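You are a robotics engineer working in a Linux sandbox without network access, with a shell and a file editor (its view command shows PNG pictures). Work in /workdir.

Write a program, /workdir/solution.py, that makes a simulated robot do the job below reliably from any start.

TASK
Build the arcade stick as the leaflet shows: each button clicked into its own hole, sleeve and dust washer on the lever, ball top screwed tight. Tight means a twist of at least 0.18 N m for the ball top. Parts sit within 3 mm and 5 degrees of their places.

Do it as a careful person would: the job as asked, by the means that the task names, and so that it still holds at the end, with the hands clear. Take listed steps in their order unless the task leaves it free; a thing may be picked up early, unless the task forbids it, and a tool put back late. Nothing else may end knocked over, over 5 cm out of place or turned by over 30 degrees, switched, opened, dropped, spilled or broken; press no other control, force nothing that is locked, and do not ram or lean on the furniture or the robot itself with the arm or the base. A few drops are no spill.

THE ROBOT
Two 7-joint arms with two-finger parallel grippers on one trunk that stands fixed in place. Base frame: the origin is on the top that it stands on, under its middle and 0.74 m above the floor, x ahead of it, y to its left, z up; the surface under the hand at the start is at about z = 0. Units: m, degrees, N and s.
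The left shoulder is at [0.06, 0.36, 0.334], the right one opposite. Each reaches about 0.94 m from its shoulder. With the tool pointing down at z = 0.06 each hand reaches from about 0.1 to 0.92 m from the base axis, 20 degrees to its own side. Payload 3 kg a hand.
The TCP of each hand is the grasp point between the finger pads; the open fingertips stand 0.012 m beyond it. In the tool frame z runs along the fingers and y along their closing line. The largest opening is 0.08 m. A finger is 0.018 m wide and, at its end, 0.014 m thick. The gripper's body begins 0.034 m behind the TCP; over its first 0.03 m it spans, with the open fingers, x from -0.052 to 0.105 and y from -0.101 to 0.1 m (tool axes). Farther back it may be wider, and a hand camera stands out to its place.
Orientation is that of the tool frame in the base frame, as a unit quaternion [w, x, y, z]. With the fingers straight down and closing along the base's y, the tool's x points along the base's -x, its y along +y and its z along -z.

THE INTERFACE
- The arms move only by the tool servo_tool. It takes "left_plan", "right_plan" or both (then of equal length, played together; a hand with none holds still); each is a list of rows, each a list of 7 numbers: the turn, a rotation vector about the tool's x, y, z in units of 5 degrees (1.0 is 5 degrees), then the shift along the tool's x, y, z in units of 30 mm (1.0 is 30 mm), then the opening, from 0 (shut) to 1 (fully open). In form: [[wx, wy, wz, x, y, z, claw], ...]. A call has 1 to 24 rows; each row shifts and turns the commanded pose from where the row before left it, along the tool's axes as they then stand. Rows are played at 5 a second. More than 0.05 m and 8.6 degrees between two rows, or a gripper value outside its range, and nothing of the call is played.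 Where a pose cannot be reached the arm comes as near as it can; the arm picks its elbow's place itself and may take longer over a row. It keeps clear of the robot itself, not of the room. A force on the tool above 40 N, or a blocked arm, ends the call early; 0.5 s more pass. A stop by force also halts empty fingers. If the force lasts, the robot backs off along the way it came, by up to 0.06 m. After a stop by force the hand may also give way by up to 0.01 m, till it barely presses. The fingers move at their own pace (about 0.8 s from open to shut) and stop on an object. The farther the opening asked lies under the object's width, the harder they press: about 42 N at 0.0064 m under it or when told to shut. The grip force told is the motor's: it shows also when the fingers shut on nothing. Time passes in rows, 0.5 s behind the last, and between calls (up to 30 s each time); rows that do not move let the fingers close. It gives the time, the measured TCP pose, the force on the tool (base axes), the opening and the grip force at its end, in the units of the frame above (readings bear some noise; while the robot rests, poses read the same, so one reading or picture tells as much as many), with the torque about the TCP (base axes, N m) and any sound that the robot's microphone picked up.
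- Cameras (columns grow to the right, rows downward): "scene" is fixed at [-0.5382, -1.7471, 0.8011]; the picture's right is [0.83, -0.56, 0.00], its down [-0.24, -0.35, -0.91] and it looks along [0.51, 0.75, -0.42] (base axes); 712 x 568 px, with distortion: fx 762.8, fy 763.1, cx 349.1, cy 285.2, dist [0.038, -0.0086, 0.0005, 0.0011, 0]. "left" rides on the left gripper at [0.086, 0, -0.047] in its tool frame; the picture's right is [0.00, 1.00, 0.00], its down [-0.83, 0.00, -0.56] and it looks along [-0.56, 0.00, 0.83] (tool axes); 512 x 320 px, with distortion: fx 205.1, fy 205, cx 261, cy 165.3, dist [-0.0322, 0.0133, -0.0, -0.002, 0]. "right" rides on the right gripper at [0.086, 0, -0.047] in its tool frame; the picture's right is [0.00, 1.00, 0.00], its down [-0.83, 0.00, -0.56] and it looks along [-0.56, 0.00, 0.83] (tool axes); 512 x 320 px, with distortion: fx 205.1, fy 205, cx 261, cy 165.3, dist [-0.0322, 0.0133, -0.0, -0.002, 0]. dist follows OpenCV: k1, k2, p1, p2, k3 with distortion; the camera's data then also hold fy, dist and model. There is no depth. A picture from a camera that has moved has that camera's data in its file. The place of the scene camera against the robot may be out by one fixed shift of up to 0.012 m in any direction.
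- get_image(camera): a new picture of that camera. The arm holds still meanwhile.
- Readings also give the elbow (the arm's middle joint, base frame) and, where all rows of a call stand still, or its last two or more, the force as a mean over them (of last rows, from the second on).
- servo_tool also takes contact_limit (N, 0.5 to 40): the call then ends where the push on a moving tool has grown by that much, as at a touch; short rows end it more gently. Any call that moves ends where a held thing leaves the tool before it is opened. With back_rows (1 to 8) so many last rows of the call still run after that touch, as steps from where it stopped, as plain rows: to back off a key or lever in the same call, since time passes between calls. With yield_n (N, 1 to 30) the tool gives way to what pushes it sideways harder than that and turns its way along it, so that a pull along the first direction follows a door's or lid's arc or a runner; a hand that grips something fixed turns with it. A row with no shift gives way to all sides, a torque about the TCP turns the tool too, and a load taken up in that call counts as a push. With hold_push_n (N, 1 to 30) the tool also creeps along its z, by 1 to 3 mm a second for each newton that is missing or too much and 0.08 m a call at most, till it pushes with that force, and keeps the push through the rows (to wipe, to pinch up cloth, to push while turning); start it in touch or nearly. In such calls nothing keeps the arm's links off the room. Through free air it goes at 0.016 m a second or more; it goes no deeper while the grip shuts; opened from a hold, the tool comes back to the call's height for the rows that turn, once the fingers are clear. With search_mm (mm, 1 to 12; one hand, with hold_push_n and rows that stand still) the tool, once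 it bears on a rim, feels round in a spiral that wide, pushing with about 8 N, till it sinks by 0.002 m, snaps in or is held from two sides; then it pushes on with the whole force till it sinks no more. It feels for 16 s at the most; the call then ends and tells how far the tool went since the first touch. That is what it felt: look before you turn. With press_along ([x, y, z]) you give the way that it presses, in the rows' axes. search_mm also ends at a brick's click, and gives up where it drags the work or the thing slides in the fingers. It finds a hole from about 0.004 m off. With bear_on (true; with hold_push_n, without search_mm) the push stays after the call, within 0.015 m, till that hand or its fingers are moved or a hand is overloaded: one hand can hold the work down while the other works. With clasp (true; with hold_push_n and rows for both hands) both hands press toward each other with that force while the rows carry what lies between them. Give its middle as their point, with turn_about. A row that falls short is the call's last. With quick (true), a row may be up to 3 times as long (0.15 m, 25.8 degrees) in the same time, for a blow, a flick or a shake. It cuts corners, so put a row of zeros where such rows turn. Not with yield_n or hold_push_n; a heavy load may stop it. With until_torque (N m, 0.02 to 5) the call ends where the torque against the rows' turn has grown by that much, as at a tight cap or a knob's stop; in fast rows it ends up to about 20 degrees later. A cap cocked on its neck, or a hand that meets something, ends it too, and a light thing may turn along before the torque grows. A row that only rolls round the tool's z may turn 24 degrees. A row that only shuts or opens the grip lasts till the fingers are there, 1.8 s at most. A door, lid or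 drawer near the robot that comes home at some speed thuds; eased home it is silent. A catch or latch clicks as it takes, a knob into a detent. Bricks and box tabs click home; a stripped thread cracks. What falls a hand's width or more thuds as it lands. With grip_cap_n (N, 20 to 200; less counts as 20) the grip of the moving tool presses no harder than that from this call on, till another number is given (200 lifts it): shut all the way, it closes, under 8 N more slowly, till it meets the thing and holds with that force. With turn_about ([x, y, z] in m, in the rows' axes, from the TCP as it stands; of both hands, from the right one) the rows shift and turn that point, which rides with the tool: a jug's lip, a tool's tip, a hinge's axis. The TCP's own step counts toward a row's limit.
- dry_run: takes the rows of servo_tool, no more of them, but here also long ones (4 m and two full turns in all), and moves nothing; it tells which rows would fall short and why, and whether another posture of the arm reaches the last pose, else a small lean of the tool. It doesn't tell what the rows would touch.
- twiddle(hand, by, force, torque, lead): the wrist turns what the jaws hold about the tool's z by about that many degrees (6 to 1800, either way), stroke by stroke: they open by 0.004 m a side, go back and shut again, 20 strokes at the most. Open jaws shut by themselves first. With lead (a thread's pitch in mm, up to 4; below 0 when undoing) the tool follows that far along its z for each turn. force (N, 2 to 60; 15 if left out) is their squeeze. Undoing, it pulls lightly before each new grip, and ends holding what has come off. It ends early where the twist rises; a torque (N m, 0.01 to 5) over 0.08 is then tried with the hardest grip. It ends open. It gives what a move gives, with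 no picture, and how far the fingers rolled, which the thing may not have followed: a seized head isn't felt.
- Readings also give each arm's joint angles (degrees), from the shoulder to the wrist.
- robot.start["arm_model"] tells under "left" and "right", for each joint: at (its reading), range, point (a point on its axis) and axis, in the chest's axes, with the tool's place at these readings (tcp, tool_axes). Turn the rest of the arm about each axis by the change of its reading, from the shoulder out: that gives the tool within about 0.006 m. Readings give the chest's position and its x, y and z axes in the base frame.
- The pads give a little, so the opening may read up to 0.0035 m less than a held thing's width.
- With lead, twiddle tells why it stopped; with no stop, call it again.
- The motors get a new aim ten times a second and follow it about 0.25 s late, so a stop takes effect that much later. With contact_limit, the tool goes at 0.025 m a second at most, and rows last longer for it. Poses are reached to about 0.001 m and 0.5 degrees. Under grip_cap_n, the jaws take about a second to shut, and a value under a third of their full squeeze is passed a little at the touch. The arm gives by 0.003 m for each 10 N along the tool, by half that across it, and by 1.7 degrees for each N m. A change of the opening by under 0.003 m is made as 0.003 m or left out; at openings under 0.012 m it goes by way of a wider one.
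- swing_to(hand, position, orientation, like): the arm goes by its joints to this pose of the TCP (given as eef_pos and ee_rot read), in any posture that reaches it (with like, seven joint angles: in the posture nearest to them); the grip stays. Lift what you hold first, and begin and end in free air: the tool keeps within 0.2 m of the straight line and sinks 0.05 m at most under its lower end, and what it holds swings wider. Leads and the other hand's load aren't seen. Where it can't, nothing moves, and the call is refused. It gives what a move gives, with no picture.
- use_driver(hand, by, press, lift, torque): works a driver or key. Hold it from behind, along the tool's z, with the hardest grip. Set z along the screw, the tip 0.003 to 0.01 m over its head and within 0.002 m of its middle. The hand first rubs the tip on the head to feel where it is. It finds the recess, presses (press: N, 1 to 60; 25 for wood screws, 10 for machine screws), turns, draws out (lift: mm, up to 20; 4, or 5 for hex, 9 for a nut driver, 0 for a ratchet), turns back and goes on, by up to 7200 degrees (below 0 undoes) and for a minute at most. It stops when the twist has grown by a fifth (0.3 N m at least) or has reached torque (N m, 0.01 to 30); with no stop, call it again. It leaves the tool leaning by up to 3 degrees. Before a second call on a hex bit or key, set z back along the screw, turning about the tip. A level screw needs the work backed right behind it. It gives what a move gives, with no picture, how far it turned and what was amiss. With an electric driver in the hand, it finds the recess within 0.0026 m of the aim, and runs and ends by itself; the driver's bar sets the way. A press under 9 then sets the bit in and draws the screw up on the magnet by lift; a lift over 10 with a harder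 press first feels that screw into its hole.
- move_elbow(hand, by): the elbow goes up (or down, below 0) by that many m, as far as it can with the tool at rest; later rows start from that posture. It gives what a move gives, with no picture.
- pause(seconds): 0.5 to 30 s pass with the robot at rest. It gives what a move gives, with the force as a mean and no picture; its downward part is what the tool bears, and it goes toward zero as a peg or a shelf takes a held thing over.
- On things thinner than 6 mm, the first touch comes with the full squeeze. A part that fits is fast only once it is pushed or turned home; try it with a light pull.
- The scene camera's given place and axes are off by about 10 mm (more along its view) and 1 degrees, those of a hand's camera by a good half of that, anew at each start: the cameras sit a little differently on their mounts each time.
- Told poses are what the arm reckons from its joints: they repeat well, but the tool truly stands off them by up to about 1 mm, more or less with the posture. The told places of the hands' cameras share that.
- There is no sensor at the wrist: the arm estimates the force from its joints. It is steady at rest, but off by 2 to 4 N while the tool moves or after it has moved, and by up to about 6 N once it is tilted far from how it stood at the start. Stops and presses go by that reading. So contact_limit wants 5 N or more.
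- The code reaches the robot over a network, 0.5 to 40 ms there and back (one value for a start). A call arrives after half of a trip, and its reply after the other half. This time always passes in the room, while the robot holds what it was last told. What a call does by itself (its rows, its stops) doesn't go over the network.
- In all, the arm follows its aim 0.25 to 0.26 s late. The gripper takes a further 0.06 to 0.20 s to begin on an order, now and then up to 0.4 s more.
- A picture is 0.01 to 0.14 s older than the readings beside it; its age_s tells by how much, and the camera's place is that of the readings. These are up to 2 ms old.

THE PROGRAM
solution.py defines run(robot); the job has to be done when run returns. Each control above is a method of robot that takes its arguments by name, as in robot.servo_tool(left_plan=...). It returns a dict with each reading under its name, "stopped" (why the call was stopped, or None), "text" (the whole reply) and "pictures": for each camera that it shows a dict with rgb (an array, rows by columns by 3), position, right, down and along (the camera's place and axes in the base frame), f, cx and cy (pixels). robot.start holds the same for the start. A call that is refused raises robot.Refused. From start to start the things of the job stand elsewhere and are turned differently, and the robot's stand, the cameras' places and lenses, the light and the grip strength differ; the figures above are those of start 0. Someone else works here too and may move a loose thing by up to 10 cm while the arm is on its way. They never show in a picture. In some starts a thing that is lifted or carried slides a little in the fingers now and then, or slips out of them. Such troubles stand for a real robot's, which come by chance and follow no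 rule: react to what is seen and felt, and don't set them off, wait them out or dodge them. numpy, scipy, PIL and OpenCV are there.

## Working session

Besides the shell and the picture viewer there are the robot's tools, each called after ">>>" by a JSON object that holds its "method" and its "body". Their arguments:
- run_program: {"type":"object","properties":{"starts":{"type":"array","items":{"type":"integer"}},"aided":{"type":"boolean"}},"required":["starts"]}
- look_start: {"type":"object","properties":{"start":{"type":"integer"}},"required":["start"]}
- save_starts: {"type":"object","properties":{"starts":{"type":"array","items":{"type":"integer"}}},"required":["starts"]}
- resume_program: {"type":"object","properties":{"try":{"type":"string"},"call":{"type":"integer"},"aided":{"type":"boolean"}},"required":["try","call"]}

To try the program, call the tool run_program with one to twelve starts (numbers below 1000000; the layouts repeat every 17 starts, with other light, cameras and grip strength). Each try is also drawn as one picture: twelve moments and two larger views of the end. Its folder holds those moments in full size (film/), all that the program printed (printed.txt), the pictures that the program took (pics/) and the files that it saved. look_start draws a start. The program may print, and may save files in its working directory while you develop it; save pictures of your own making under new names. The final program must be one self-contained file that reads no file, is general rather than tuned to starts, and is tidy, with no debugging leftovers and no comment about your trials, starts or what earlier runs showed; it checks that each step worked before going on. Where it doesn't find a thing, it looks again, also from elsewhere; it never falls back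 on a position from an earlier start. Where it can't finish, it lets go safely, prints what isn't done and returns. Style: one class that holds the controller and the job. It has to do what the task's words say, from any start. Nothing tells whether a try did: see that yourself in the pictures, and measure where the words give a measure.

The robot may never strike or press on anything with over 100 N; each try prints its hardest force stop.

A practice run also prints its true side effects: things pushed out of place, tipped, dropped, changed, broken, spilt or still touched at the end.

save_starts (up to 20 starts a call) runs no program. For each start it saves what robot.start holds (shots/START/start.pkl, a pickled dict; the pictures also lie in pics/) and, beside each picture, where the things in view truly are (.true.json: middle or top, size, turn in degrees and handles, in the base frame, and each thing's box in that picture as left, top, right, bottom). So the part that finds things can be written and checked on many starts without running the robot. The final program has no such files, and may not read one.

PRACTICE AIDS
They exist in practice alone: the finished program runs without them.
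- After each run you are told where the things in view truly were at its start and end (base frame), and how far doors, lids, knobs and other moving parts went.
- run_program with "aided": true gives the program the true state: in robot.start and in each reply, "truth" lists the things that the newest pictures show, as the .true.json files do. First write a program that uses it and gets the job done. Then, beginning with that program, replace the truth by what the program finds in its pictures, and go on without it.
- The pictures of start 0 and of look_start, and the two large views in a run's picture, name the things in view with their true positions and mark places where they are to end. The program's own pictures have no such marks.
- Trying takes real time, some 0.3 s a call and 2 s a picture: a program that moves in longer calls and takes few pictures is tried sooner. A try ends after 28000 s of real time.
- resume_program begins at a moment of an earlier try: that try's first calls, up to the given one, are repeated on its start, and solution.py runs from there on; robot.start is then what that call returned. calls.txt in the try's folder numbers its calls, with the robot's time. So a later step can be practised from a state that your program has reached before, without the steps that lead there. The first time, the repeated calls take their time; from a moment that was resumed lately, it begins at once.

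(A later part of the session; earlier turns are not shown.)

View /workdir/view/a.png

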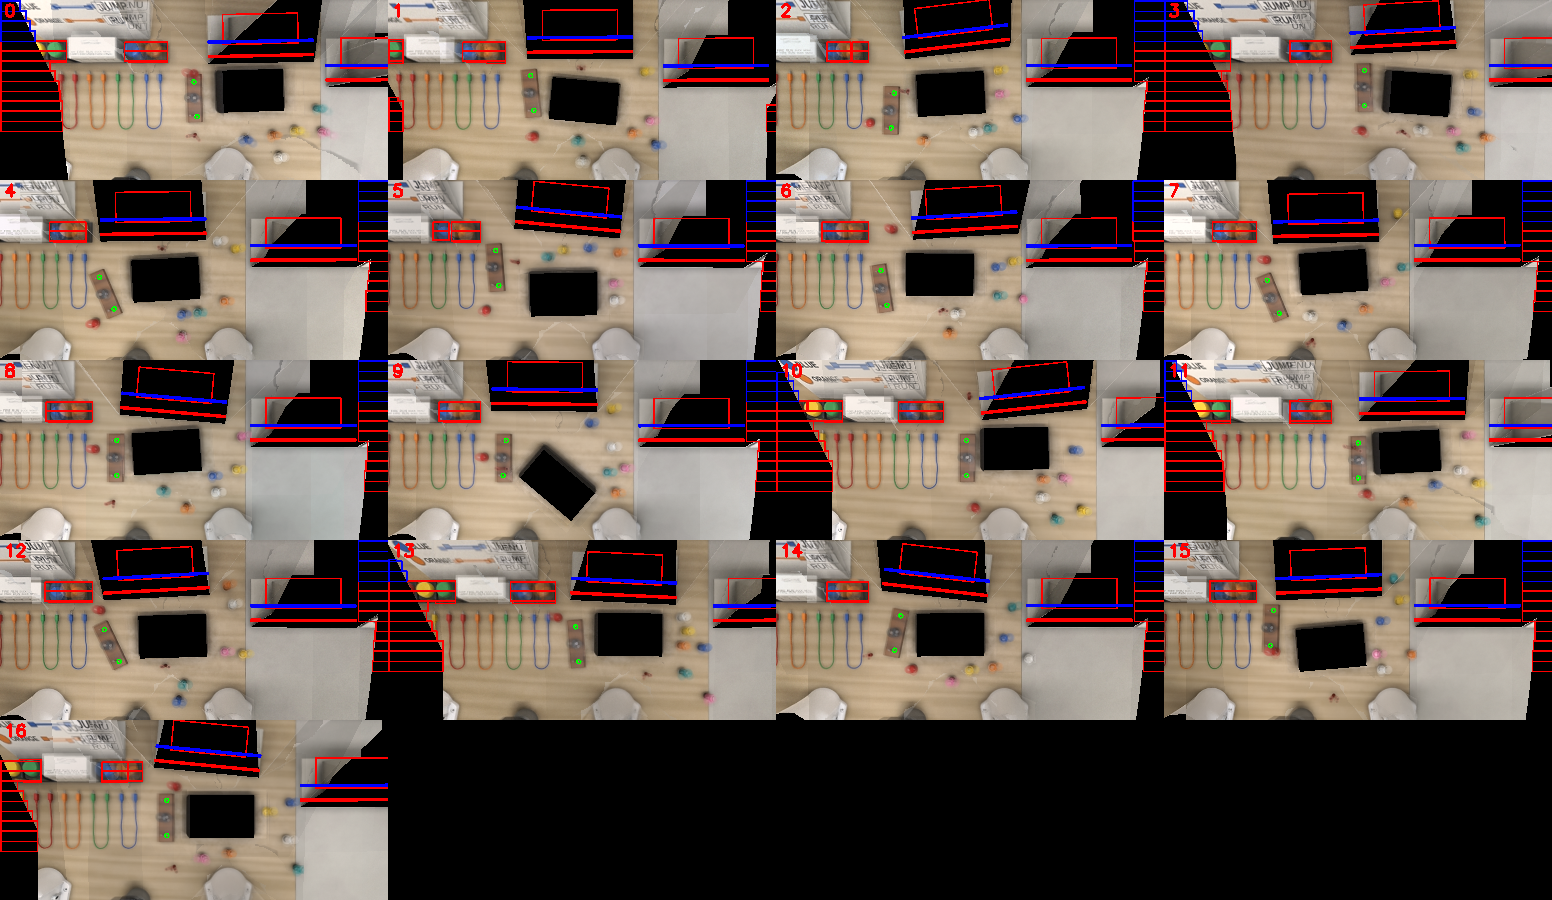

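```bash
cd /workdir && wc -l src/*.py dev/*.py && cat src/0_head.py src/1_util.py
```

```text
   92 src/0_head.py
  107 src/1_util.py
  201 src/2_arm.py
   65 src/3_move.py
  137 src/4_see.py
   53 src/5_case.py
   80 src/6_room.py
   76 src/7_parts.py
   45 dev/ba0.py
   55 dev/base.py
   25 dev/cam.py
   28 dev/e1.py
   38 dev/e2.py
   36 dev/e3.py
   33 dev/e4.py
   23 dev/e5.py
   33 dev/e6.py
   33 dev/hook.py
   43 dev/kin.py
   15 dev/lay.py
   12 dev/mont.py
   31 dev/off.py
   13 dev/prof.py
   31 dev/reach.py
   18 dev/rid.py
    7 dev/show.py
    8 dev/sph.py
   24 dev/t_cal.py
   13 dev/t_case.py
   28 dev/t_col.py
   12 dev/t_fit.py
    9 dev/t_leaf.py
   17 dev/t_room.py
    8 dev/truth.py
   15 dev/vs.py
 1464 total
"""Builds the arcade stick: six buttons, then sleeve, dust washer and ball top.

Lengths are in m and angles in degrees. A pose is a 4 x 4 matrix in the base frame; the z axis
of a part's pose is its axis of symmetry and points to the end that is up in the finished stick.
"""
from itertools import product
from types import SimpleNamespace

import cv2
import numpy as np
from scipy.spatial.transform import Rotation

HANDS = ("left", "right")
OTHER = {"left": "right", "right": "left"}
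UP = np.array([0.0, 0.0, 1.0])

# The arm: (a, d, cos alpha, sin alpha) of each link, and how readings become joint angles.
LINKS = ((0, 0, 1, 0), (0, 0, 0, -1), (0, 0.316, 0, 1), (0.0825, 0, 0, 1),
         (-0.0825, 0.384, 0, -1), (0, 0, 0, 1), (0.088, 0, 0, 1))
WRIST_TO_TCP = 0.207
JOINT_SIGN = {"left": np.array([-1, 1, -1, -1, -1, -1, -1]),
              "right": np.array([1, 1, 1, -1, 1, -1, 1])}
JOINT_ZERO = np.array([0, 0, 0, 0, 0, 180, 180])
SEED = np.array([0.0, 10, 0, 125, 0, 45, 0])
PARKED = {"left": np.array([0.0, -35, 0, 120, 0, 95, 0]),
          "right": np.array([-30.0, -35, 0, 120, 0, 95, -30])}
OPENING = 0.08
LENS = np.array([0.086, 0.0, -0.047])
LENS_TILT = 34.2

# Balls that cover the robot: (link, x, y, z, radius), or (x, y, z, radius) in the tool frame.
ARM_BALLS = np.array([
    (0, 0, 0, -.11, .058), (0, 0, 0, -.17, .058), (0, 0, -.03, 0, .058), (0, 0, -.075, 0, .058),
    (0, 0, -.035, -.06, .055), (1, 0, 0, .03, .058), (1, 0, 0, .075, .058),
    (1, 0, -.06, .035, .055), (1, 0, -.12, 0, .058), (1, 0, -.17, 0, .058),
    (2, 0, 0, -.1, .06), (2, .01, .01, -.06, .055), (2, .045, .03, -.03, .055),
    (2, .08, .06, 0, .055), (2, .08, .02, 0, .055), (3, 0, 0, .02, .055), (3, 0, 0, .06, .055),
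    (3, -.04, .03, .03, .055), (3, -.08, .095, 0, .06), (3, -.08, .06, 0, .055),
    (4, 0, 0, -.22, .06), (4, 0, .04, -.17, .05), (4, 0, .075, -.13, .035),
    (4, 0, .085, -.09, .035), (4, 0, .09, -.05, .035), (4, 0, .04, 0, .052),
    (4, 0, .08, 0, .052), (5, 0, 0, 0, .052), (5, .044, 0, 0, .05), (5, .088, -.01, 0, .05),
    (5, .088, .035, 0, .052), (6, 0, 0, .07, .048)])
COLUMN, FOREARM = slice(0, 10), slice(23, None)
HAND_BALLS = np.array(
    [(x, y, -.045, .011) for x in (-.011, .011) for y in np.linspace(-.094, .094, 16)]
    + [(0, y, -.078, .029) for y in np.linspace(-.078, .078, 7)]
    + [(0, y, -.125, .034) for y in (-.07, -.035, .035, .07)]
    + [(-.042, y, z, .014) for y in (-.009, .009) for z in (-.056, -.075)]
    + [(.094, 0, -.064, .026), (.06, 0, -.083, .012)])
FINGER_BALLS = np.array(
    [(x, y, .0075, .005) for x in (-.0045, .0045) for y in (.0045, .0115)]
    + [(0, .008, -.002, .01), (0, .015, -.016, .011), (0, .017, -.028, .012)])

# The arms' feet and the mast between them: place, pitch, half sizes and rounding. They include
# the distance that the robot itself keeps from them.
STAND = [((0.06, y, 0), 0, (0.08, 0.08, 0.15), 0.08) for y in (-0.36, 0.36)] + [
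    ((0.01, y, 0), 0, (0.13, 0.095, 0.06), 0.085) for y in (-0.36, 0.36)] + [
    ((-0.03, 0, 0), 0, (0.06, 0.06, 0.11), 0.06), ((-0.05, 0, 0), 0, (0.095, 0.035, 0.118), 0.01),
    ((-0.01, 0, 0), -14, (0.035, 0.035, 1.3), 0.035)]
WALLS = np.array([0.72, 0.55])

# Half sizes of the leaflets, which lean back, and of the block with three pegs.
LEAFLET, LEAFLET_PITCH = np.array([0.1525, 0.21, 0.003]), -60
BLOCK = np.array([0.095, 0.03, 0.01])

# The case, in its own frame; its origin is the middle of the panel.
PANEL = 0.0524
CASE = np.array([0.14, 0.085, PANEL])
LEVER = (-0.078, 0.008)
LEVER_TOP = 0.088
HOLES = {"pink": (0.093, 0.031), "teal": (0.052, 0.034), "yellow": (0.012, 0.020),
         "blue": (0.087, -0.011), "orange": (0.046, -0.008), "white": (0.006, -0.022)}
RINGS = np.array([(*LEVER, 0.0297)] + [(*hole, 0.0181) for hole in HOLES.values()])

# The parts. An outline lists (radius, height) about the part's origin, where it is gripped; foot
# is how far the part reaches below that, and size the radius of the blob that it makes.
BUTTON = SimpleNamespace(radius=0.01675, foot=0.0258, size=0.017, outline=(
    (0.012, -0.0258), (0.012, -0.0198), (0.013, -0.0198), (0.0147, -0.016), (0.0147, -0.0018), (0.01675, -0.0018), (0.01675, 0.0012),
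    (0.0123, 0.0017), (0.0123, 0.0055), (0.008, 0.0068), (0, 0.0072)))
SLEEVE = SimpleNamespace(radius=0.007, foot=0.015, size=0.009,
                         outline=((0.00675, -0.015), (0.00675, 0.015)))
WASHER = SimpleNamespace(radius=0.019, foot=0.001, size=0.018,
                         outline=((0.019, -0.001), (0.019, 0.001)))
BALL = SimpleNamespace(radius=0.0175, foot=0.0165, size=0.0175, outline=[
    (0.0175 * np.cos(angle), 0.0175 * np.sin(angle)) for angle in np.linspace(-1.23, 1.5, 24)])
SHAPES = {**dict.fromkeys(HOLES, BUTTON), "sleeve": SLEEVE, "washer": WASHER, "ball": BALL}
# Hue, how far it may be off, and the saturation from which a colour counts.
COLOURS = {"pink": (336, 20, 0.12), "teal": (183, 22, 0.15), "yellow": (47, 10, 0.36),
           "blue": (221, 16, 0.2), "orange": (24, 10, 0.45), "sleeve": (2, 14, 0.38),
           "ball": (2, 12, 0.35), "case": (255, 28, 0.03), "block": (21, 10, 0.2)}



def pose(place=(0, 0, 0), yaw=0.0, pitch=0.0, roll=0.0):
    matrix = np.eye(4)
    matrix[:3, :3] = Rotation.from_euler("ZYX", (yaw, pitch, roll), degrees=True).as_matrix()
    matrix[:3, 3] = place
    return matrix


def hand_pose(place, yaw=0.0, tilt=0.0):
    """The tool pointing down; a positive tilt raises the camera's side."""
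    return pose(place, yaw, 180 + tilt)


def facing(axis, place=(0, 0, 0)):
    """A pose whose z runs along the axis and whose y is level."""
    return pose(place, np.degrees(np.arctan2(axis[1], axis[0])), lean(axis))


def lean(axis):
    """The angle between an axis and straight up."""
    return np.degrees(np.arctan2(length(axis[..., :2]), axis[..., 2]))


def shifted(matrix, by):
    moved = np.array(matrix)
    moved[..., :3, 3] += by
    return moved


def nudged(matrix, by):
    """The pose shifted by by[:3] and turned in place by the rotation vector by[3:], in radians."""
    moved = shifted(matrix, by[:3])
    moved[:3, :3] = cv2.Rodrigues(np.array(by[3:], float))[0] @ matrix[:3, :3]
    return moved


def carry(matrix, points):
    return np.asarray(points) @ np.swapaxes(matrix[..., :3, :3], -1, -2) + (
        matrix[:3, 3] if matrix.ndim == 2 else matrix[..., None, :3, 3])


def length(vectors):
    return np.linalg.norm(vectors, axis=-1)


def unit(vectors):
    return vectors / np.maximum(length(vectors), 1e-12)[..., None]


def circle(count):
    angles = np.linspace(0, 2 * np.pi, count, endpoint=False)
    return np.stack([np.cos(angles), np.sin(angles), 0 * angles], -1)


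def lattice(xs, ys, z):
    x, y = np.meshgrid(xs, ys, indexing="ij")
    return np.stack([x, y, np.full_like(x, z)], -1)


def ramp(values, start, end):
    return np.clip((values - start) / (end - start), 0, 1)


def surface(shape):
    """Points all over a part's coloured surface."""
    corners = np.array(shape.outline)
    outline = np.concatenate([np.linspace(a, b, int(length(b - a) / 0.001) + 2)
                              for a, b in zip(corners, corners[1:])])
    return (outline[:, None, :1] * circle(72) + outline[:, None, 1:] * UP).reshape(-1, 3)


def blur(image, sigma):
    return cv2.GaussianBlur(np.asarray(image, np.float32), (0, 0), sigma)


def sample(image, pixels):
    pixels = np.clip(pixels, -9999, 9999).astype(np.float32)
    return cv2.remap(image, pixels, None, cv2.INTER_CUBIC, borderMode=cv2.BORDER_REPLICATE)


def project(view, points):
    """The pixels of points that are given in the camera's frame."""
    depth = np.maximum(points[..., 2], 0.3 * length(points))
    x, y = points[..., 0] / depth, points[..., 1] / depth
    k1, k2, p1, p2, k3 = view.distortion
    square = x * x + y * y
    gain = 1 + square * (k1 + square * (k2 + square * k3)) + 2 * (p1 * y + p2 * x)
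    bent = np.stack([x * gain + p2 * square, y * gain + p1 * square], -1)
    return bent * np.diag(view.lens)[:2] + view.lens[:2, 2]


def prism(middle, halves, rounding=0.0):
    """An obstacle: a box with these half sizes about a pose, its edges along z rounded."""
    return np.r_[np.linalg.inv(middle)[:3].ravel(), halves, rounding].astype(np.float32)


def prism_distance(points, prisms):
    """The distance of each point from each prism, below 0 inside."""
    def joined(a, b):
        return np.where((a > 0) & (b > 0), np.sqrt(a * a + b * b), np.maximum(a, b))

    points, rows = np.asarray(points, np.float32), np.transpose(prisms)
    x, y, z = (np.abs(points @ rows[4 * k:4 * k + 3] + rows[4 * k + 3]) - rows[12 + k]
               for k in range(3))
    return joined(joined(x + rows[15], y + rows[15]) - rows[15], z)
```

```bash
cd /workdir && cat src/2_arm.py src/3_move.py
```

```text
class ArcadeStickBuilder:
    """The controller and the job."""

    def __init__(self, robot):
        self.robot = robot
        self.readings = dict(robot.start)
        model = robot.start["arm_model"]
        self.limits = {hand: np.array(model[hand]["range"]).T for hand in HANDS}
        self.shoulder = {hand: np.add(model[hand]["point"][0], robot.start["chest position"])
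                         for hand in HANDS}
        self.opening = {hand: OPENING for hand in HANDS}
        self.load = {hand: np.zeros((0, 4)) for hand in HANDS}
        self.mount = {hand: np.zeros(6) for hand in HANDS}
        self.calibrated = set()
        self.random = np.random.default_rng(0)
        self.sounds = []
        self.case = None
        self.parts = {}
        self.done = []
        self.leaflets = []
        self.stand = [prism(pose(place, 0, pitch), halves, rounding)
                      for place, pitch, halves, rounding in STAND]
        self.scenery = [prism(pose((0.8, 0, 0)), (0.8 - front, 2, height))
                        for front, height in ((0.1, 0.1), (0.4, 0.19), (0.45, 0.29))]

    # Kinematics and clearance

    def tool(self, hand):
        matrix = pose(self.readings[f"{hand}_eef_pos"])
        turn = Rotation.from_quat(self.readings[f"{hand}_ee_rot"], scalar_first=True)
        matrix[:3, :3] = turn.as_matrix()
        return matrix

    def joints(self, hand):
        return np.array(self.readings[f"{hand}_joint angles"])

    def width(self, hand):
        return self.readings[f"{hand}_gripper_width"]

    def force(self, hand):
        return np.array(self.readings[f"{hand}_ft_force"])

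    def frames(self, hand, joints):
        """The poses of the seven links and of the tool, for any array of postures."""
        angles = np.radians(joints * JOINT_SIGN[hand] + JOINT_ZERO)
        cos, sin, one = np.cos(angles), np.sin(angles), np.ones_like(angles)
        a, d, ca, sa = np.array(LINKS).T
        steps = np.stack([cos, -sin, 0 * one, a * one,
                          sin * ca, cos * ca, -sa * one, -d * sa * one,
                          sin * sa, cos * sa, ca * one, d * ca * one,
                          0 * one, 0 * one, 0 * one, one], -1).reshape(*angles.shape, 4, 4)
        chain = [shifted(steps[..., 0, :, :], self.shoulder[hand])]
        for link in range(1, 7):
            chain.append(chain[-1] @ steps[..., link, :, :])
        chain.append(shifted(chain[-1], WRIST_TO_TCP * chain[-1][..., :3, 2]))
        return np.stack(chain, -3)

    def strain(self, hand, joints):
        """Each joint's place in its range, from -1 to 1."""
        low, high = self.limits[hand]
        return (2 * joints - low - high) / (high - low)

    def solve(self, hand, goals, joints, rounds=8):
        """Leads each posture to its goal; returns the postures and which of them got there."""
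        low, high = self.limits[hand] + [[3, 3, 3, 32, 3, 3, 4], [-3, -3, -3, -1.5, -3, -3, -4]]
        for left in range(rounds, -1, -1):
            frames = self.frames(hand, joints)
            tool, axes = frames[:, 7], frames[:, :7, :3, 2] * JOINT_SIGN[hand][:, None]
            turn = np.cross(tool[:, :3, :3], goals[:, :3, :3], axis=1).sum(2) / 2
            error = np.concatenate([goals[:, :3, 3] - tool[:, :3, 3], 0.25 * turn], 1)
            if not left:
                aligned = (tool[:, :3, :3] * goals[:, :3, :3]).sum((1, 2)) > 2
                return joints, (length(error) < 4e-4) & aligned
            error *= 0.12 / np.maximum(length(error), 0.12)[:, None]
            levers = tool[:, None, :3, 3] - frames[:, :7, :3, 3]
            rates = np.concatenate([np.cross(axes, levers), 0.25 * axes], 2)
            freedom = np.clip(np.minimum(joints - low, high - joints) / 6, 0.02, 1)
            strain = self.strain(hand, joints)
            ease = -(left > 7) * (0.12 * strain * [0.3, 0.3, 1, 0, 1, 0, 0.3] + 0.2 * strain ** 9)
            spread = rates * freedom[..., None]
            gram = np.swapaxes(rates, 1, 2) @ spread + 2e-5 * np.eye(6)
            rest = error - np.einsum("nj,njk->nk", ease, rates)
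            step = ease + (spread @ np.linalg.solve(gram, rest[..., None]))[..., 0]
            step *= 0.5 / np.maximum(np.abs(step).max(1), 0.5)[:, None]
            joints = np.clip(joints + np.degrees(step), low, high)

    def postures(self, hand, goals):
        """An easy posture for each goal, and whether it reaches the goal."""
        joints = np.tile(SEED, (len(goals), 1))
        wrist = goals[:, :3, 3] - WRIST_TO_TCP * goals[:, :3, 2] - self.shoulder[hand]
        sign, middle = JOINT_SIGN[hand][0], self.limits[hand][:, 6].mean()
        joints[:, 0] = sign * np.degrees(np.arctan2(wrist[:, 1], wrist[:, 0]))
        rest = np.swapaxes(self.frames(hand, joints)[:, 7, :3, :3], 1, 2) @ goals[:, :3, :3]
        roll = np.degrees(np.arctan2(rest[:, 1, 0] - rest[:, 0, 1], rest[:, 0, 0] + rest[:, 1, 1]))
        joints[:, 6] = (sign * roll - middle + 180) % 360 - 180 + middle
        return self.solve(hand, goals, joints, rounds=28)

    def balls(self, hand, joints, width, load):
        frames = self.frames(hand, joints)
        finger = FINGER_BALLS + [0, width / 2, 0, 0]
        on_tool = np.concatenate([HAND_BALLS, finger, finger * [1, -1, 1, 1], load])
        links = frames[:, ARM_BALLS[:, 0].astype(int)]
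        arm = np.einsum("nbij,bj->nbi", links[..., :3, :3], ARM_BALLS[:, 1:4]) + links[..., :3, 3]
        centres = np.concatenate([arm, carry(frames[:, 7], on_tool[:, :3])], 1)
        return centres, np.concatenate([ARM_BALLS[:, 4], on_tool[:, 3]])

    def clearance(self, hand, joints, obstacles, width=None, load=None):
        """For each posture, the least gap between this arm and anything else or itself."""
        def between(a, radii_a, b, radii_b):
            squares = ((a * a).sum(2)[..., None] + (b * b).sum(2)[:, None]
                       - 2 * a @ np.swapaxes(b, 1, 2))
            return (np.sqrt(np.abs(squares)) - radii_a[:, None] - radii_b).min((1, 2))

        other = OTHER[hand]
        centres, radii = self.balls(hand, joints, self.width(hand) if width is None else width,
                                    self.load[hand] if load is None else load)
        far = self.balls(other, self.joints(other)[None], self.width(other), self.load[other])
        moving, sizes = centres[:, COLUMN.stop:], radii[COLUMN.stop:]
        room = np.minimum(prism_distance(moving, self.stand + obstacles).min(2), moving[..., 2])
        room = np.minimum(room, (WALLS - moving[..., :2]).min(2)) - sizes
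        first_finger = len(ARM_BALLS) - COLUMN.stop + len(HAND_BALLS)
        room[:, first_finger:] *= 1 if width is None else 4
        return np.minimum.reduce([
            room.min(1), between(centres, radii, *far) - 0.01,
            between(centres[:, FOREARM], radii[FOREARM], centres[:, COLUMN], radii[COLUMN]) - 0.005])

    def rate(self, hand, ways, obstacles, width, load=None):
        """Rates ways, each a few poses in a row, by clearance and ease.

        Returns each way's cost (infinite where it can't be gone) and the posture at its first pose.
        """
        ways = np.asarray(ways)
        load = np.zeros((0, 4)) if load is None else load
        costs, starts = np.full(len(ways), np.inf), np.zeros((len(ways), 7))
        joints, reached = self.postures(hand, ways[:, 0])
        joints, index = joints[reached], np.flatnonzero(reached)
        first, gap, strain = joints, np.full(len(index), np.inf), np.zeros(len(index))
        for step in range(ways.shape[1]):
            if not len(index):
                return costs, starts
            before = joints
            joints, good = self.solve(hand, ways[index, step], joints, rounds=6 if step else 0)
            gap = np.minimum(gap, self.clearance(hand, joints, obstacles, width, load))
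            stretch = np.clip((60 - joints[:, 3]) / 20, 0, None)
            jump = np.abs(joints - before).max(1)
            strain = np.maximum(strain, (self.strain(hand, joints) ** 8).sum(1) + stretch
                                + (joints[:, 4] / 130) ** 2 + (jump / 30) ** 2)
            good &= (gap > 0.002) & (jump < 45)
            joints, index, first, gap, strain = (
                values[good] for values in (joints, index, first, gap, strain))
        cost = strain + 6 * np.clip(1 - gap / 0.025, 0, 1) ** 2
        for k in np.argsort(-cost):
            costs[index[k]], starts[index[k]] = cost[k], first[k]
        return costs, starts

    def route(self, hand, goal):
        """Postures that lead to the goal by free, nearly straight swings."""
        start, obstacles = self.joints(hand), self.obstacles()
        ends = np.array([start, goal])
        end_gaps = self.clearance(hand, ends, obstacles) - 0.003

        def free(a, b):
            share = np.linspace(0, 1, int(length(b - a) / 4) + 3)[:, None]
            path = a + share * (b - a)
            tips = self.frames(hand, path)[:, 7, :3, 3]
            if (length(tips - tips[0] - share * (tips[-1] - tips[0])).max() > 0.16
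                    or tips[:, 2].min() < tips[[0, -1], 2].min() - 0.03):
                return False
            need = np.minimum((end_gaps + 4e-4 * length(path[:, None] - ends)).min(1), 0.03)
            return all((self.clearance(hand, path[k::4], obstacles) > need[k::4]).all()
                       for k in (2, 0, 1, 3) if k < len(path))

        if free(start, goal):
            return [goal]
        low, high = self.limits[hand]
        trees = [[[start]], [[goal]]]
        for attempt in range(1200):
            side = attempt % 2
            branch = trees[side][self.random.integers(len(trees[side]))]
            if attempt % 4 < 2:
                rise = self.random.normal([0, 0, 0.08], [0.06, 0.06, 0.05])
                raised = shifted(self.frames(hand, branch[-1][None])[:, 7], rise)
                via = self.solve(hand, raised, branch[-1][None], rounds=6)[0][0]
            else:
                via = branch[-1] + self.random.normal(0, 25, 7) * self.random.random()
            via = via + (ends[1 - side] - via) * self.random.random(7) * self.random.random() * 0.6
            via = np.clip(via, low + 4, high - 4)
            if not free(branch[-1], via):
                continue
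            trees[side].append(branch + [via])
            nearest = min(trees[1 - side], key=lambda nodes: length(nodes[-1] - via))
            if free(via, nearest[-1]):
                nodes = (branch + [via] + nearest[::-1])[::1 - 2 * side]
                kept = [0]
                while kept[-1] < len(nodes) - 1:
                    kept.append(next(k for k in range(len(nodes) - 1, kept[-1], -1)
                                     if k == kept[-1] + 1 or free(nodes[kept[-1]], nodes[k])))
                return [nodes[k] for k in kept[1:]]
        raise RuntimeError(f"the {hand} arm finds no way")

    # Motion

    def act(self, control, **arguments):
        reply = getattr(self.robot, control)(**arguments)
        self.readings.update(reply)
        self.sounds.append(str(reply.get("heard", "")))
        return reply

    def glide(self, hand, *goals, pace=0.03, **options):
        """Leads the tool straight from pose to pose; returns why it stopped early, or None."""
        rows, now = [], self.tool(hand)
        for goal in goals:
            turn = Rotation.from_matrix(now[:3, :3].T @ goal[:3, :3]).as_rotvec(degrees=True)
            shift = now[:3, :3].T @ (goal[:3, 3] - now[:3, 3])
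            count = int(max(length(shift) / pace, length(turn) / 7)) + 1
            for k in range(count):
                along = Rotation.from_rotvec(-turn * k / count, degrees=True).apply(shift)
                rows.append(np.r_[turn / count / 5, along / count / 0.03, 0])
            now = goal
        return self.play(hand, rows, **options)

    def play(self, hand, rows, **options):
        rows = np.array(rows, float)
        rows[:, 6] = self.opening[hand] / OPENING
        for first in range(0, len(rows), 24):
            plan = {f"{hand}_plan": rows[first:first + 24].tolist()}
            stopped = self.act("servo_tool", **plan, **options)["stopped"]
            if stopped:
                return stopped
        return None

    def move(self, hand, *goals, pace=0.03, within=0.004):
        """Glides through free air and corrects until the tool is that near to the last goal."""
        stopped = self.glide(hand, *goals, pace=pace)
        for _ in range(3):
            miss = length(self.tool(hand)[:3, 3] - goals[-1][:3, 3])
            if stopped or miss > 0.01:
                raise RuntimeError(f"the {hand} arm was held up ({stopped or 'out of reach'})")
            if miss < within:
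                return
            stopped = self.glide(hand, goals[-1], pace=pace)

    def grip(self, hand, opening):
        self.opening[hand] = opening
        self.play(hand, np.zeros((2, 7)))

    def swing(self, hand, goal):
        """Takes the arm to a posture, round whatever is in the way."""
        if np.abs(goal - self.joints(hand)).max() < 1:
            return
        for joints in self.route(hand, goal):
            tools = self.frames(hand, np.linspace(self.joints(hand), joints, 12))[1:, 7]
            turn = Rotation.from_matrix(tools[-1, :3, :3]).as_quat(scalar_first=True)
            try:
                stopped = self.act("swing_to", hand=hand, position=tools[-1, :3, 3].tolist(),
                                   orientation=turn.tolist(), like=joints.tolist())["stopped"]
            except self.robot.Refused:
                stopped = self.glide(hand, *tools)
            if stopped or length(self.tool(hand)[:3, 3] - tools[-1, :3, 3]) > 0.01:
                raise RuntimeError(f"the {hand} arm was held up ({stopped or 'out of reach'})")

    def park(self, hand):
        if np.abs(PARKED[hand] - self.joints(hand)).max() > 10:
            self.swing(hand, PARKED[hand])
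```

```bash
cd /workdir && cat src/4_see.py src/5_case.py
```

```text
    # Pictures

    def picture(self, hand):
        shot = self.act("get_image", camera=hand)["pictures"][hand]
        told = pose(shot["position"])
        told[:3, :3] = np.transpose([shot["right"], shot["down"], shot["along"]])
        lens = np.array([[shot["f"], 0, shot["cx"]], [0, shot.get("fy", shot["f"]), shot["cy"]],
                         [0, 0, 1]])
        return self.develop(SimpleNamespace(
            hand=hand, rgb=np.asarray(shot["rgb"]), told=told, lens=lens,
            distortion=np.array(shot.get("dist", np.zeros(5)), float), tool=self.tool(hand),
            width=self.width(hand), joints={side: self.joints(side) for side in HANDS}))

    def develop(self, view):
        """Balances the colours on the grey fingers and adds the maps that the searches need."""
        fingers = [(0.009, side * (view.width / 2 + y), z)
                   for side in (-1, 1) for y, z in ((0.013, -0.017), (0.016, -0.024))]
        white = np.median(sample(blur(view.rgb, 2), self.pixels(view, carry(view.tool, [fingers])))[0], 0)
        view.image = view.rgb * (white.mean() / white)
        view.hue, view.saturation, value = cv2.split(
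            cv2.cvtColor(blur(view.image, 0.7), cv2.COLOR_RGB2HSV))
        view.value = value / view.image.mean()
        grey = view.image.mean(2)
        view.lines = blur(grey, 0.6) - blur(grey, 1.2)
        view.robot = np.zeros(grey.shape, np.float32)
        for hand in HANDS:
            own = hand == view.hand
            centres, radii = self.balls(hand, view.joints[hand][None], view.width if own else OPENING,
                                        np.zeros((0, 4)))
            for centre, radius in zip(carry(np.linalg.inv(self.eye(view)), centres[0]), radii):
                if centre[2] > 0.4 * length(centre) + radius:
                    rim = centre + radius * circle(12) @ facing(centre)[:3, :3].T
                    cv2.fillConvexPoly(view.robot, project(view, rim).round().astype(np.int32), 1)
        return view

    def eye(self, view, mount=None):
        return view.told @ nudged(np.eye(4), self.mount[view.hand] if mount is None else mount)

    def pixels(self, view, points):
        return project(view, carry(np.linalg.inv(self.eye(view)), points))

    def shown(self, view, pixels):
        """Whether pixels lie in the picture and off the robot."""
        inside = ((pixels > 2) & (pixels < np.array(view.rgb.shape[1::-1]) - 3)).all(-1)
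        column, row = np.moveaxis((pixels * inside[..., None]).round().astype(int), -1, 0)
        return inside & (view.robot[row, column] == 0)

    def gather(self, views, points, images):
        """The mean of the images at each point, over the views that see it, and how many do."""
        total, count = 0, 0
        for view, image in zip(views, images):
            pixels = self.pixels(view, points)
            seen = self.shown(view, pixels) & ~self.hidden(view, points)
            total, count = total + sample(image, pixels) * seen, count + seen
        return total / np.maximum(count, 1), count

    def hidden(self, view, points):
        """Whether the panel or a leaflet lies between the camera and each point."""
        behind = np.zeros(np.shape(points)[:-1], bool)
        plates = [] if self.case is None else [(shifted(self.case, -0.003 * UP), CASE)]
        for plate, halves in plates + [(leaflet, LEAFLET) for leaflet in self.leaflets]:
            eye, ends = (carry(np.linalg.inv(plate), ends) for ends in (self.eye(view)[:3, 3], points))
            beyond = ends[..., 2:] / eye[2]
            crossing = (ends - eye * beyond) / np.maximum(1 - beyond, 1)
            behind |= (beyond[..., 0] < 0) & (np.abs(crossing) < halves + 0.002).all(-1)
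        return behind

    def spot(self, views, name, halves, height):
        """The pose of the level rectangle that is most like the named thing, and its score."""
        points = lattice(np.arange(-0.15, 0.85, 0.005), np.arange(-1.1, 0.7, 0.005), height)
        like = self.gather(views, points, [self.likeness(view, name) for view in views])[0]
        patch, scores = lattice(*[np.arange(-36, 37) * 0.005] * 2, 0), []
        for yaw in range(0, 180, 5):
            beyond = (np.abs(carry(pose(yaw=-yaw), patch)) - halves)[..., :2].max(-1)
            inside, around = beyond < 0, (beyond >= 0) & (beyond < 0.02)
            scores.append(cv2.filter2D(like, -1, inside / inside.sum() - around / around.sum()))
        turn, x, y = np.unravel_index(np.argmax(scores), np.shape(scores))
        return pose(points[x, y], 5 * turn), np.max(scores)

    def align(self, views, place, marks, give, reaches, state=None):
        """Fits a state so that a thing's marks fall on what the pictures show.

        place(state, view) is the thing's pose in the camera's frame. marks(view, that pose) lists
        groups of (points, tangents, respond), where respond(rows of pixels across the marks) peaks
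        at the mark and passes 1 if that is plain. give is how far each entry of the state may
        plausibly be from zero. Returns the state and each view's share of marks that are met.
        """
        state = np.zeros(len(give)) if state is None else np.array(state)

        def match(view, reach):
            thing, steps, found = place(state, view), np.arange(-reach, reach + 0.01, 0.125), []
            for points, tangents, respond in marks(view, thing):
                pixels = project(view, carry(thing, points))
                across = unit(project(view, carry(thing, points + 1e-4 * tangents)) - pixels)
                across = across @ [[0, -1], [1, 0]]
                response = respond(pixels[:, None] + steps[:, None] * across[:, None])
                peak = (response * (1 - 0.25 * (steps / reach) ** 2 * (reach > 2))).argmax(1)
                plain = (response.max(1) > 1) & (peak > 0) & (peak < len(steps) - 1)
                lines = np.c_[points, across, (pixels * across).sum(1) + steps[peak], plain]
                hidden = self.hidden(view, carry(self.eye(view) @ thing, points))
                found.append(lines[self.shown(view, pixels) & ~hidden])
            return np.concatenate(found)

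        def misses(trial):
            return [(project(view, carry(place(trial, view), lines[:, :3])) * lines[:, 3:5]).sum(1)
                    - lines[:, 5] for view, lines in zip(views, matches)]

        for reach in reaches:
            matches = [match(view, reach) for view in views]
            plain = np.concatenate(matches)[:, 6]
            for scale in (reach, reach / 3, reach / 5):
                miss = np.concatenate(misses(state))
                slopes = np.array([np.concatenate(misses(state + 1e-3 * step)) - miss
                                   for step in np.diag(give)]) * 1e3
                weighted = slopes * plain / (1 + (miss / scale) ** 2)
                state -= give * np.linalg.solve(weighted @ slopes.T + np.eye(len(give)),
                                                weighted @ miss + state / give)
        self.last = matches, misses(state)
        return state, np.array([(lines[:, 6] * (np.abs(miss) < 0.6)).sum() / max(len(miss), 12)
                                for lines, miss in zip(matches, misses(state))])

    def look(self, hand, target, distance, yaw=0, tilt=LENS_TILT):
        """Takes a picture of the target from as near to that side as the arm can come."""
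        options = list(product((0, 20, -20, 45, -45, 75, -75, 120, -120, 180),
                               (0, -15, 15, -30), (0, 0.05, 0.12)))
        ways = []
        for turn, lean, back in options:
            tool = hand_pose((0, 0, 0), yaw + turn, tilt + lean)
            aim = tool @ pose(LENS, 0, -LENS_TILT) @ [0.08 * distance, 0, distance + back, 1]
            ways.append([shifted(tool, target - aim[:3])])
        costs, joints = self.rate(hand, ways, self.obstacles(), None, self.load[hand])
        costs += np.abs(options) @ [1 / 40, 1 / 25, 10] + length(joints - self.joints(hand)) / 200
        if not np.isfinite(costs.min()):
            raise RuntimeError(f"the {hand} camera can't be brought there")
        self.swing(hand, joints[costs.argmin()])
        return self.picture(hand)

    # Finding the case

    def case_marks(self, view, case):
        """The white rings on the panel, as far as no mounted part hides them."""
        spokes = np.tile(circle(40), (len(RINGS), 1))
        rings = np.repeat(RINGS, 40, 0)
        points = rings * [1, 1, 0] + rings[:, 2:] * spokes
        sight = np.linalg.inv(case)[:3, 3] - points
        free = np.ones(len(points), bool)
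        for name, (radius, height) in product(HOLES, ((0.0175, 0.0035), (0.013, 0.009))):
            if name in self.done:
                free &= length((points + sight * height / sight[:, 2:])[:, :2] - HOLES[name]) > radius
        return [(points[free], np.cross(UP, spokes[free]),
                 lambda pixels: sample(view.lines, pixels) / 2.5)]

    def sight_case(self, view, guess=None):
        """The case's pose as this one picture has it, or None."""
        def place(state, _):
            return np.linalg.inv(self.eye(view)) @ nudged(case, state)

        flips = (0, 180) if guess is None else (0,)
        guess = self.spot([view], "case", CASE - 0.008, PANEL)[0] if guess is None else guess
        lines = blur(np.clip(view.lines, -3, 8), 0.8)
        shifts = lattice(*[np.arange(-0.024, 0.025, 0.002)] * 2, 0).reshape(-1, 1, 3)
        best = -np.inf
        for flip, turn, rise in product(flips, np.arange(-6, 7, 1.5),
                                        (0,) if view.hand in self.calibrated else (-0.008, 0, 0.008)):
            trial = guess @ pose(rise * UP, flip + turn)
            points = self.case_marks(view, np.linalg.inv(self.eye(view)) @ trial)[0][0][::2]
            pixels = self.pixels(view, carry(trial, points) + shifts)
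            scores = (sample(lines, pixels) * self.shown(view, pixels)).mean(1)
            if scores.max() > best:
                best, case = scores.max(), shifted(trial, shifts[scores.argmax(), 0])
        give = np.array([0.01, 0.01, 0.01, 1e-6, 1e-6, 0.05])
        state, met = self.align([view], place, self.case_marks, give, (3, 2, 1.5))
        view.met = met[0]
        return nudged(case, state) if met[0] > 0.5 else None

    def calibrate(self, views, sightings):
        """Finds how a camera sits on its mount, and the case, from several views of the case."""
        def place(state, view):
            return np.linalg.inv(self.eye(view, state[:6])) @ nudged(case, state[6:])

        case = shifted(sightings[-1], (PANEL - sightings[-1][2, 3]) * UP)
        give = np.array([0.008] * 3 + [0.01] * 3 + [0.02, 0.02, 2e-4, 1e-6, 1e-6, 0.05])
        slopes = np.concatenate([np.c_[
            view.told[:3, :3], np.cross(view.told[:3, :3].T, case[:3, 3] - view.told[:3, 3]).T,
            -np.eye(3), np.zeros((3, 3))] for view in views]) * give / 0.001
        gaps = np.concatenate([case[:3, 3] - seen[:3, 3] for seen in sightings]) / 0.001
        state = give * np.linalg.solve(slopes.T @ slopes + np.eye(12), slopes.T @ gaps)
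        state, met = self.align(views, place, self.case_marks, give, (3, 2, 1.5), state)
        return state[:6], nudged(case, state[6:]), met
```

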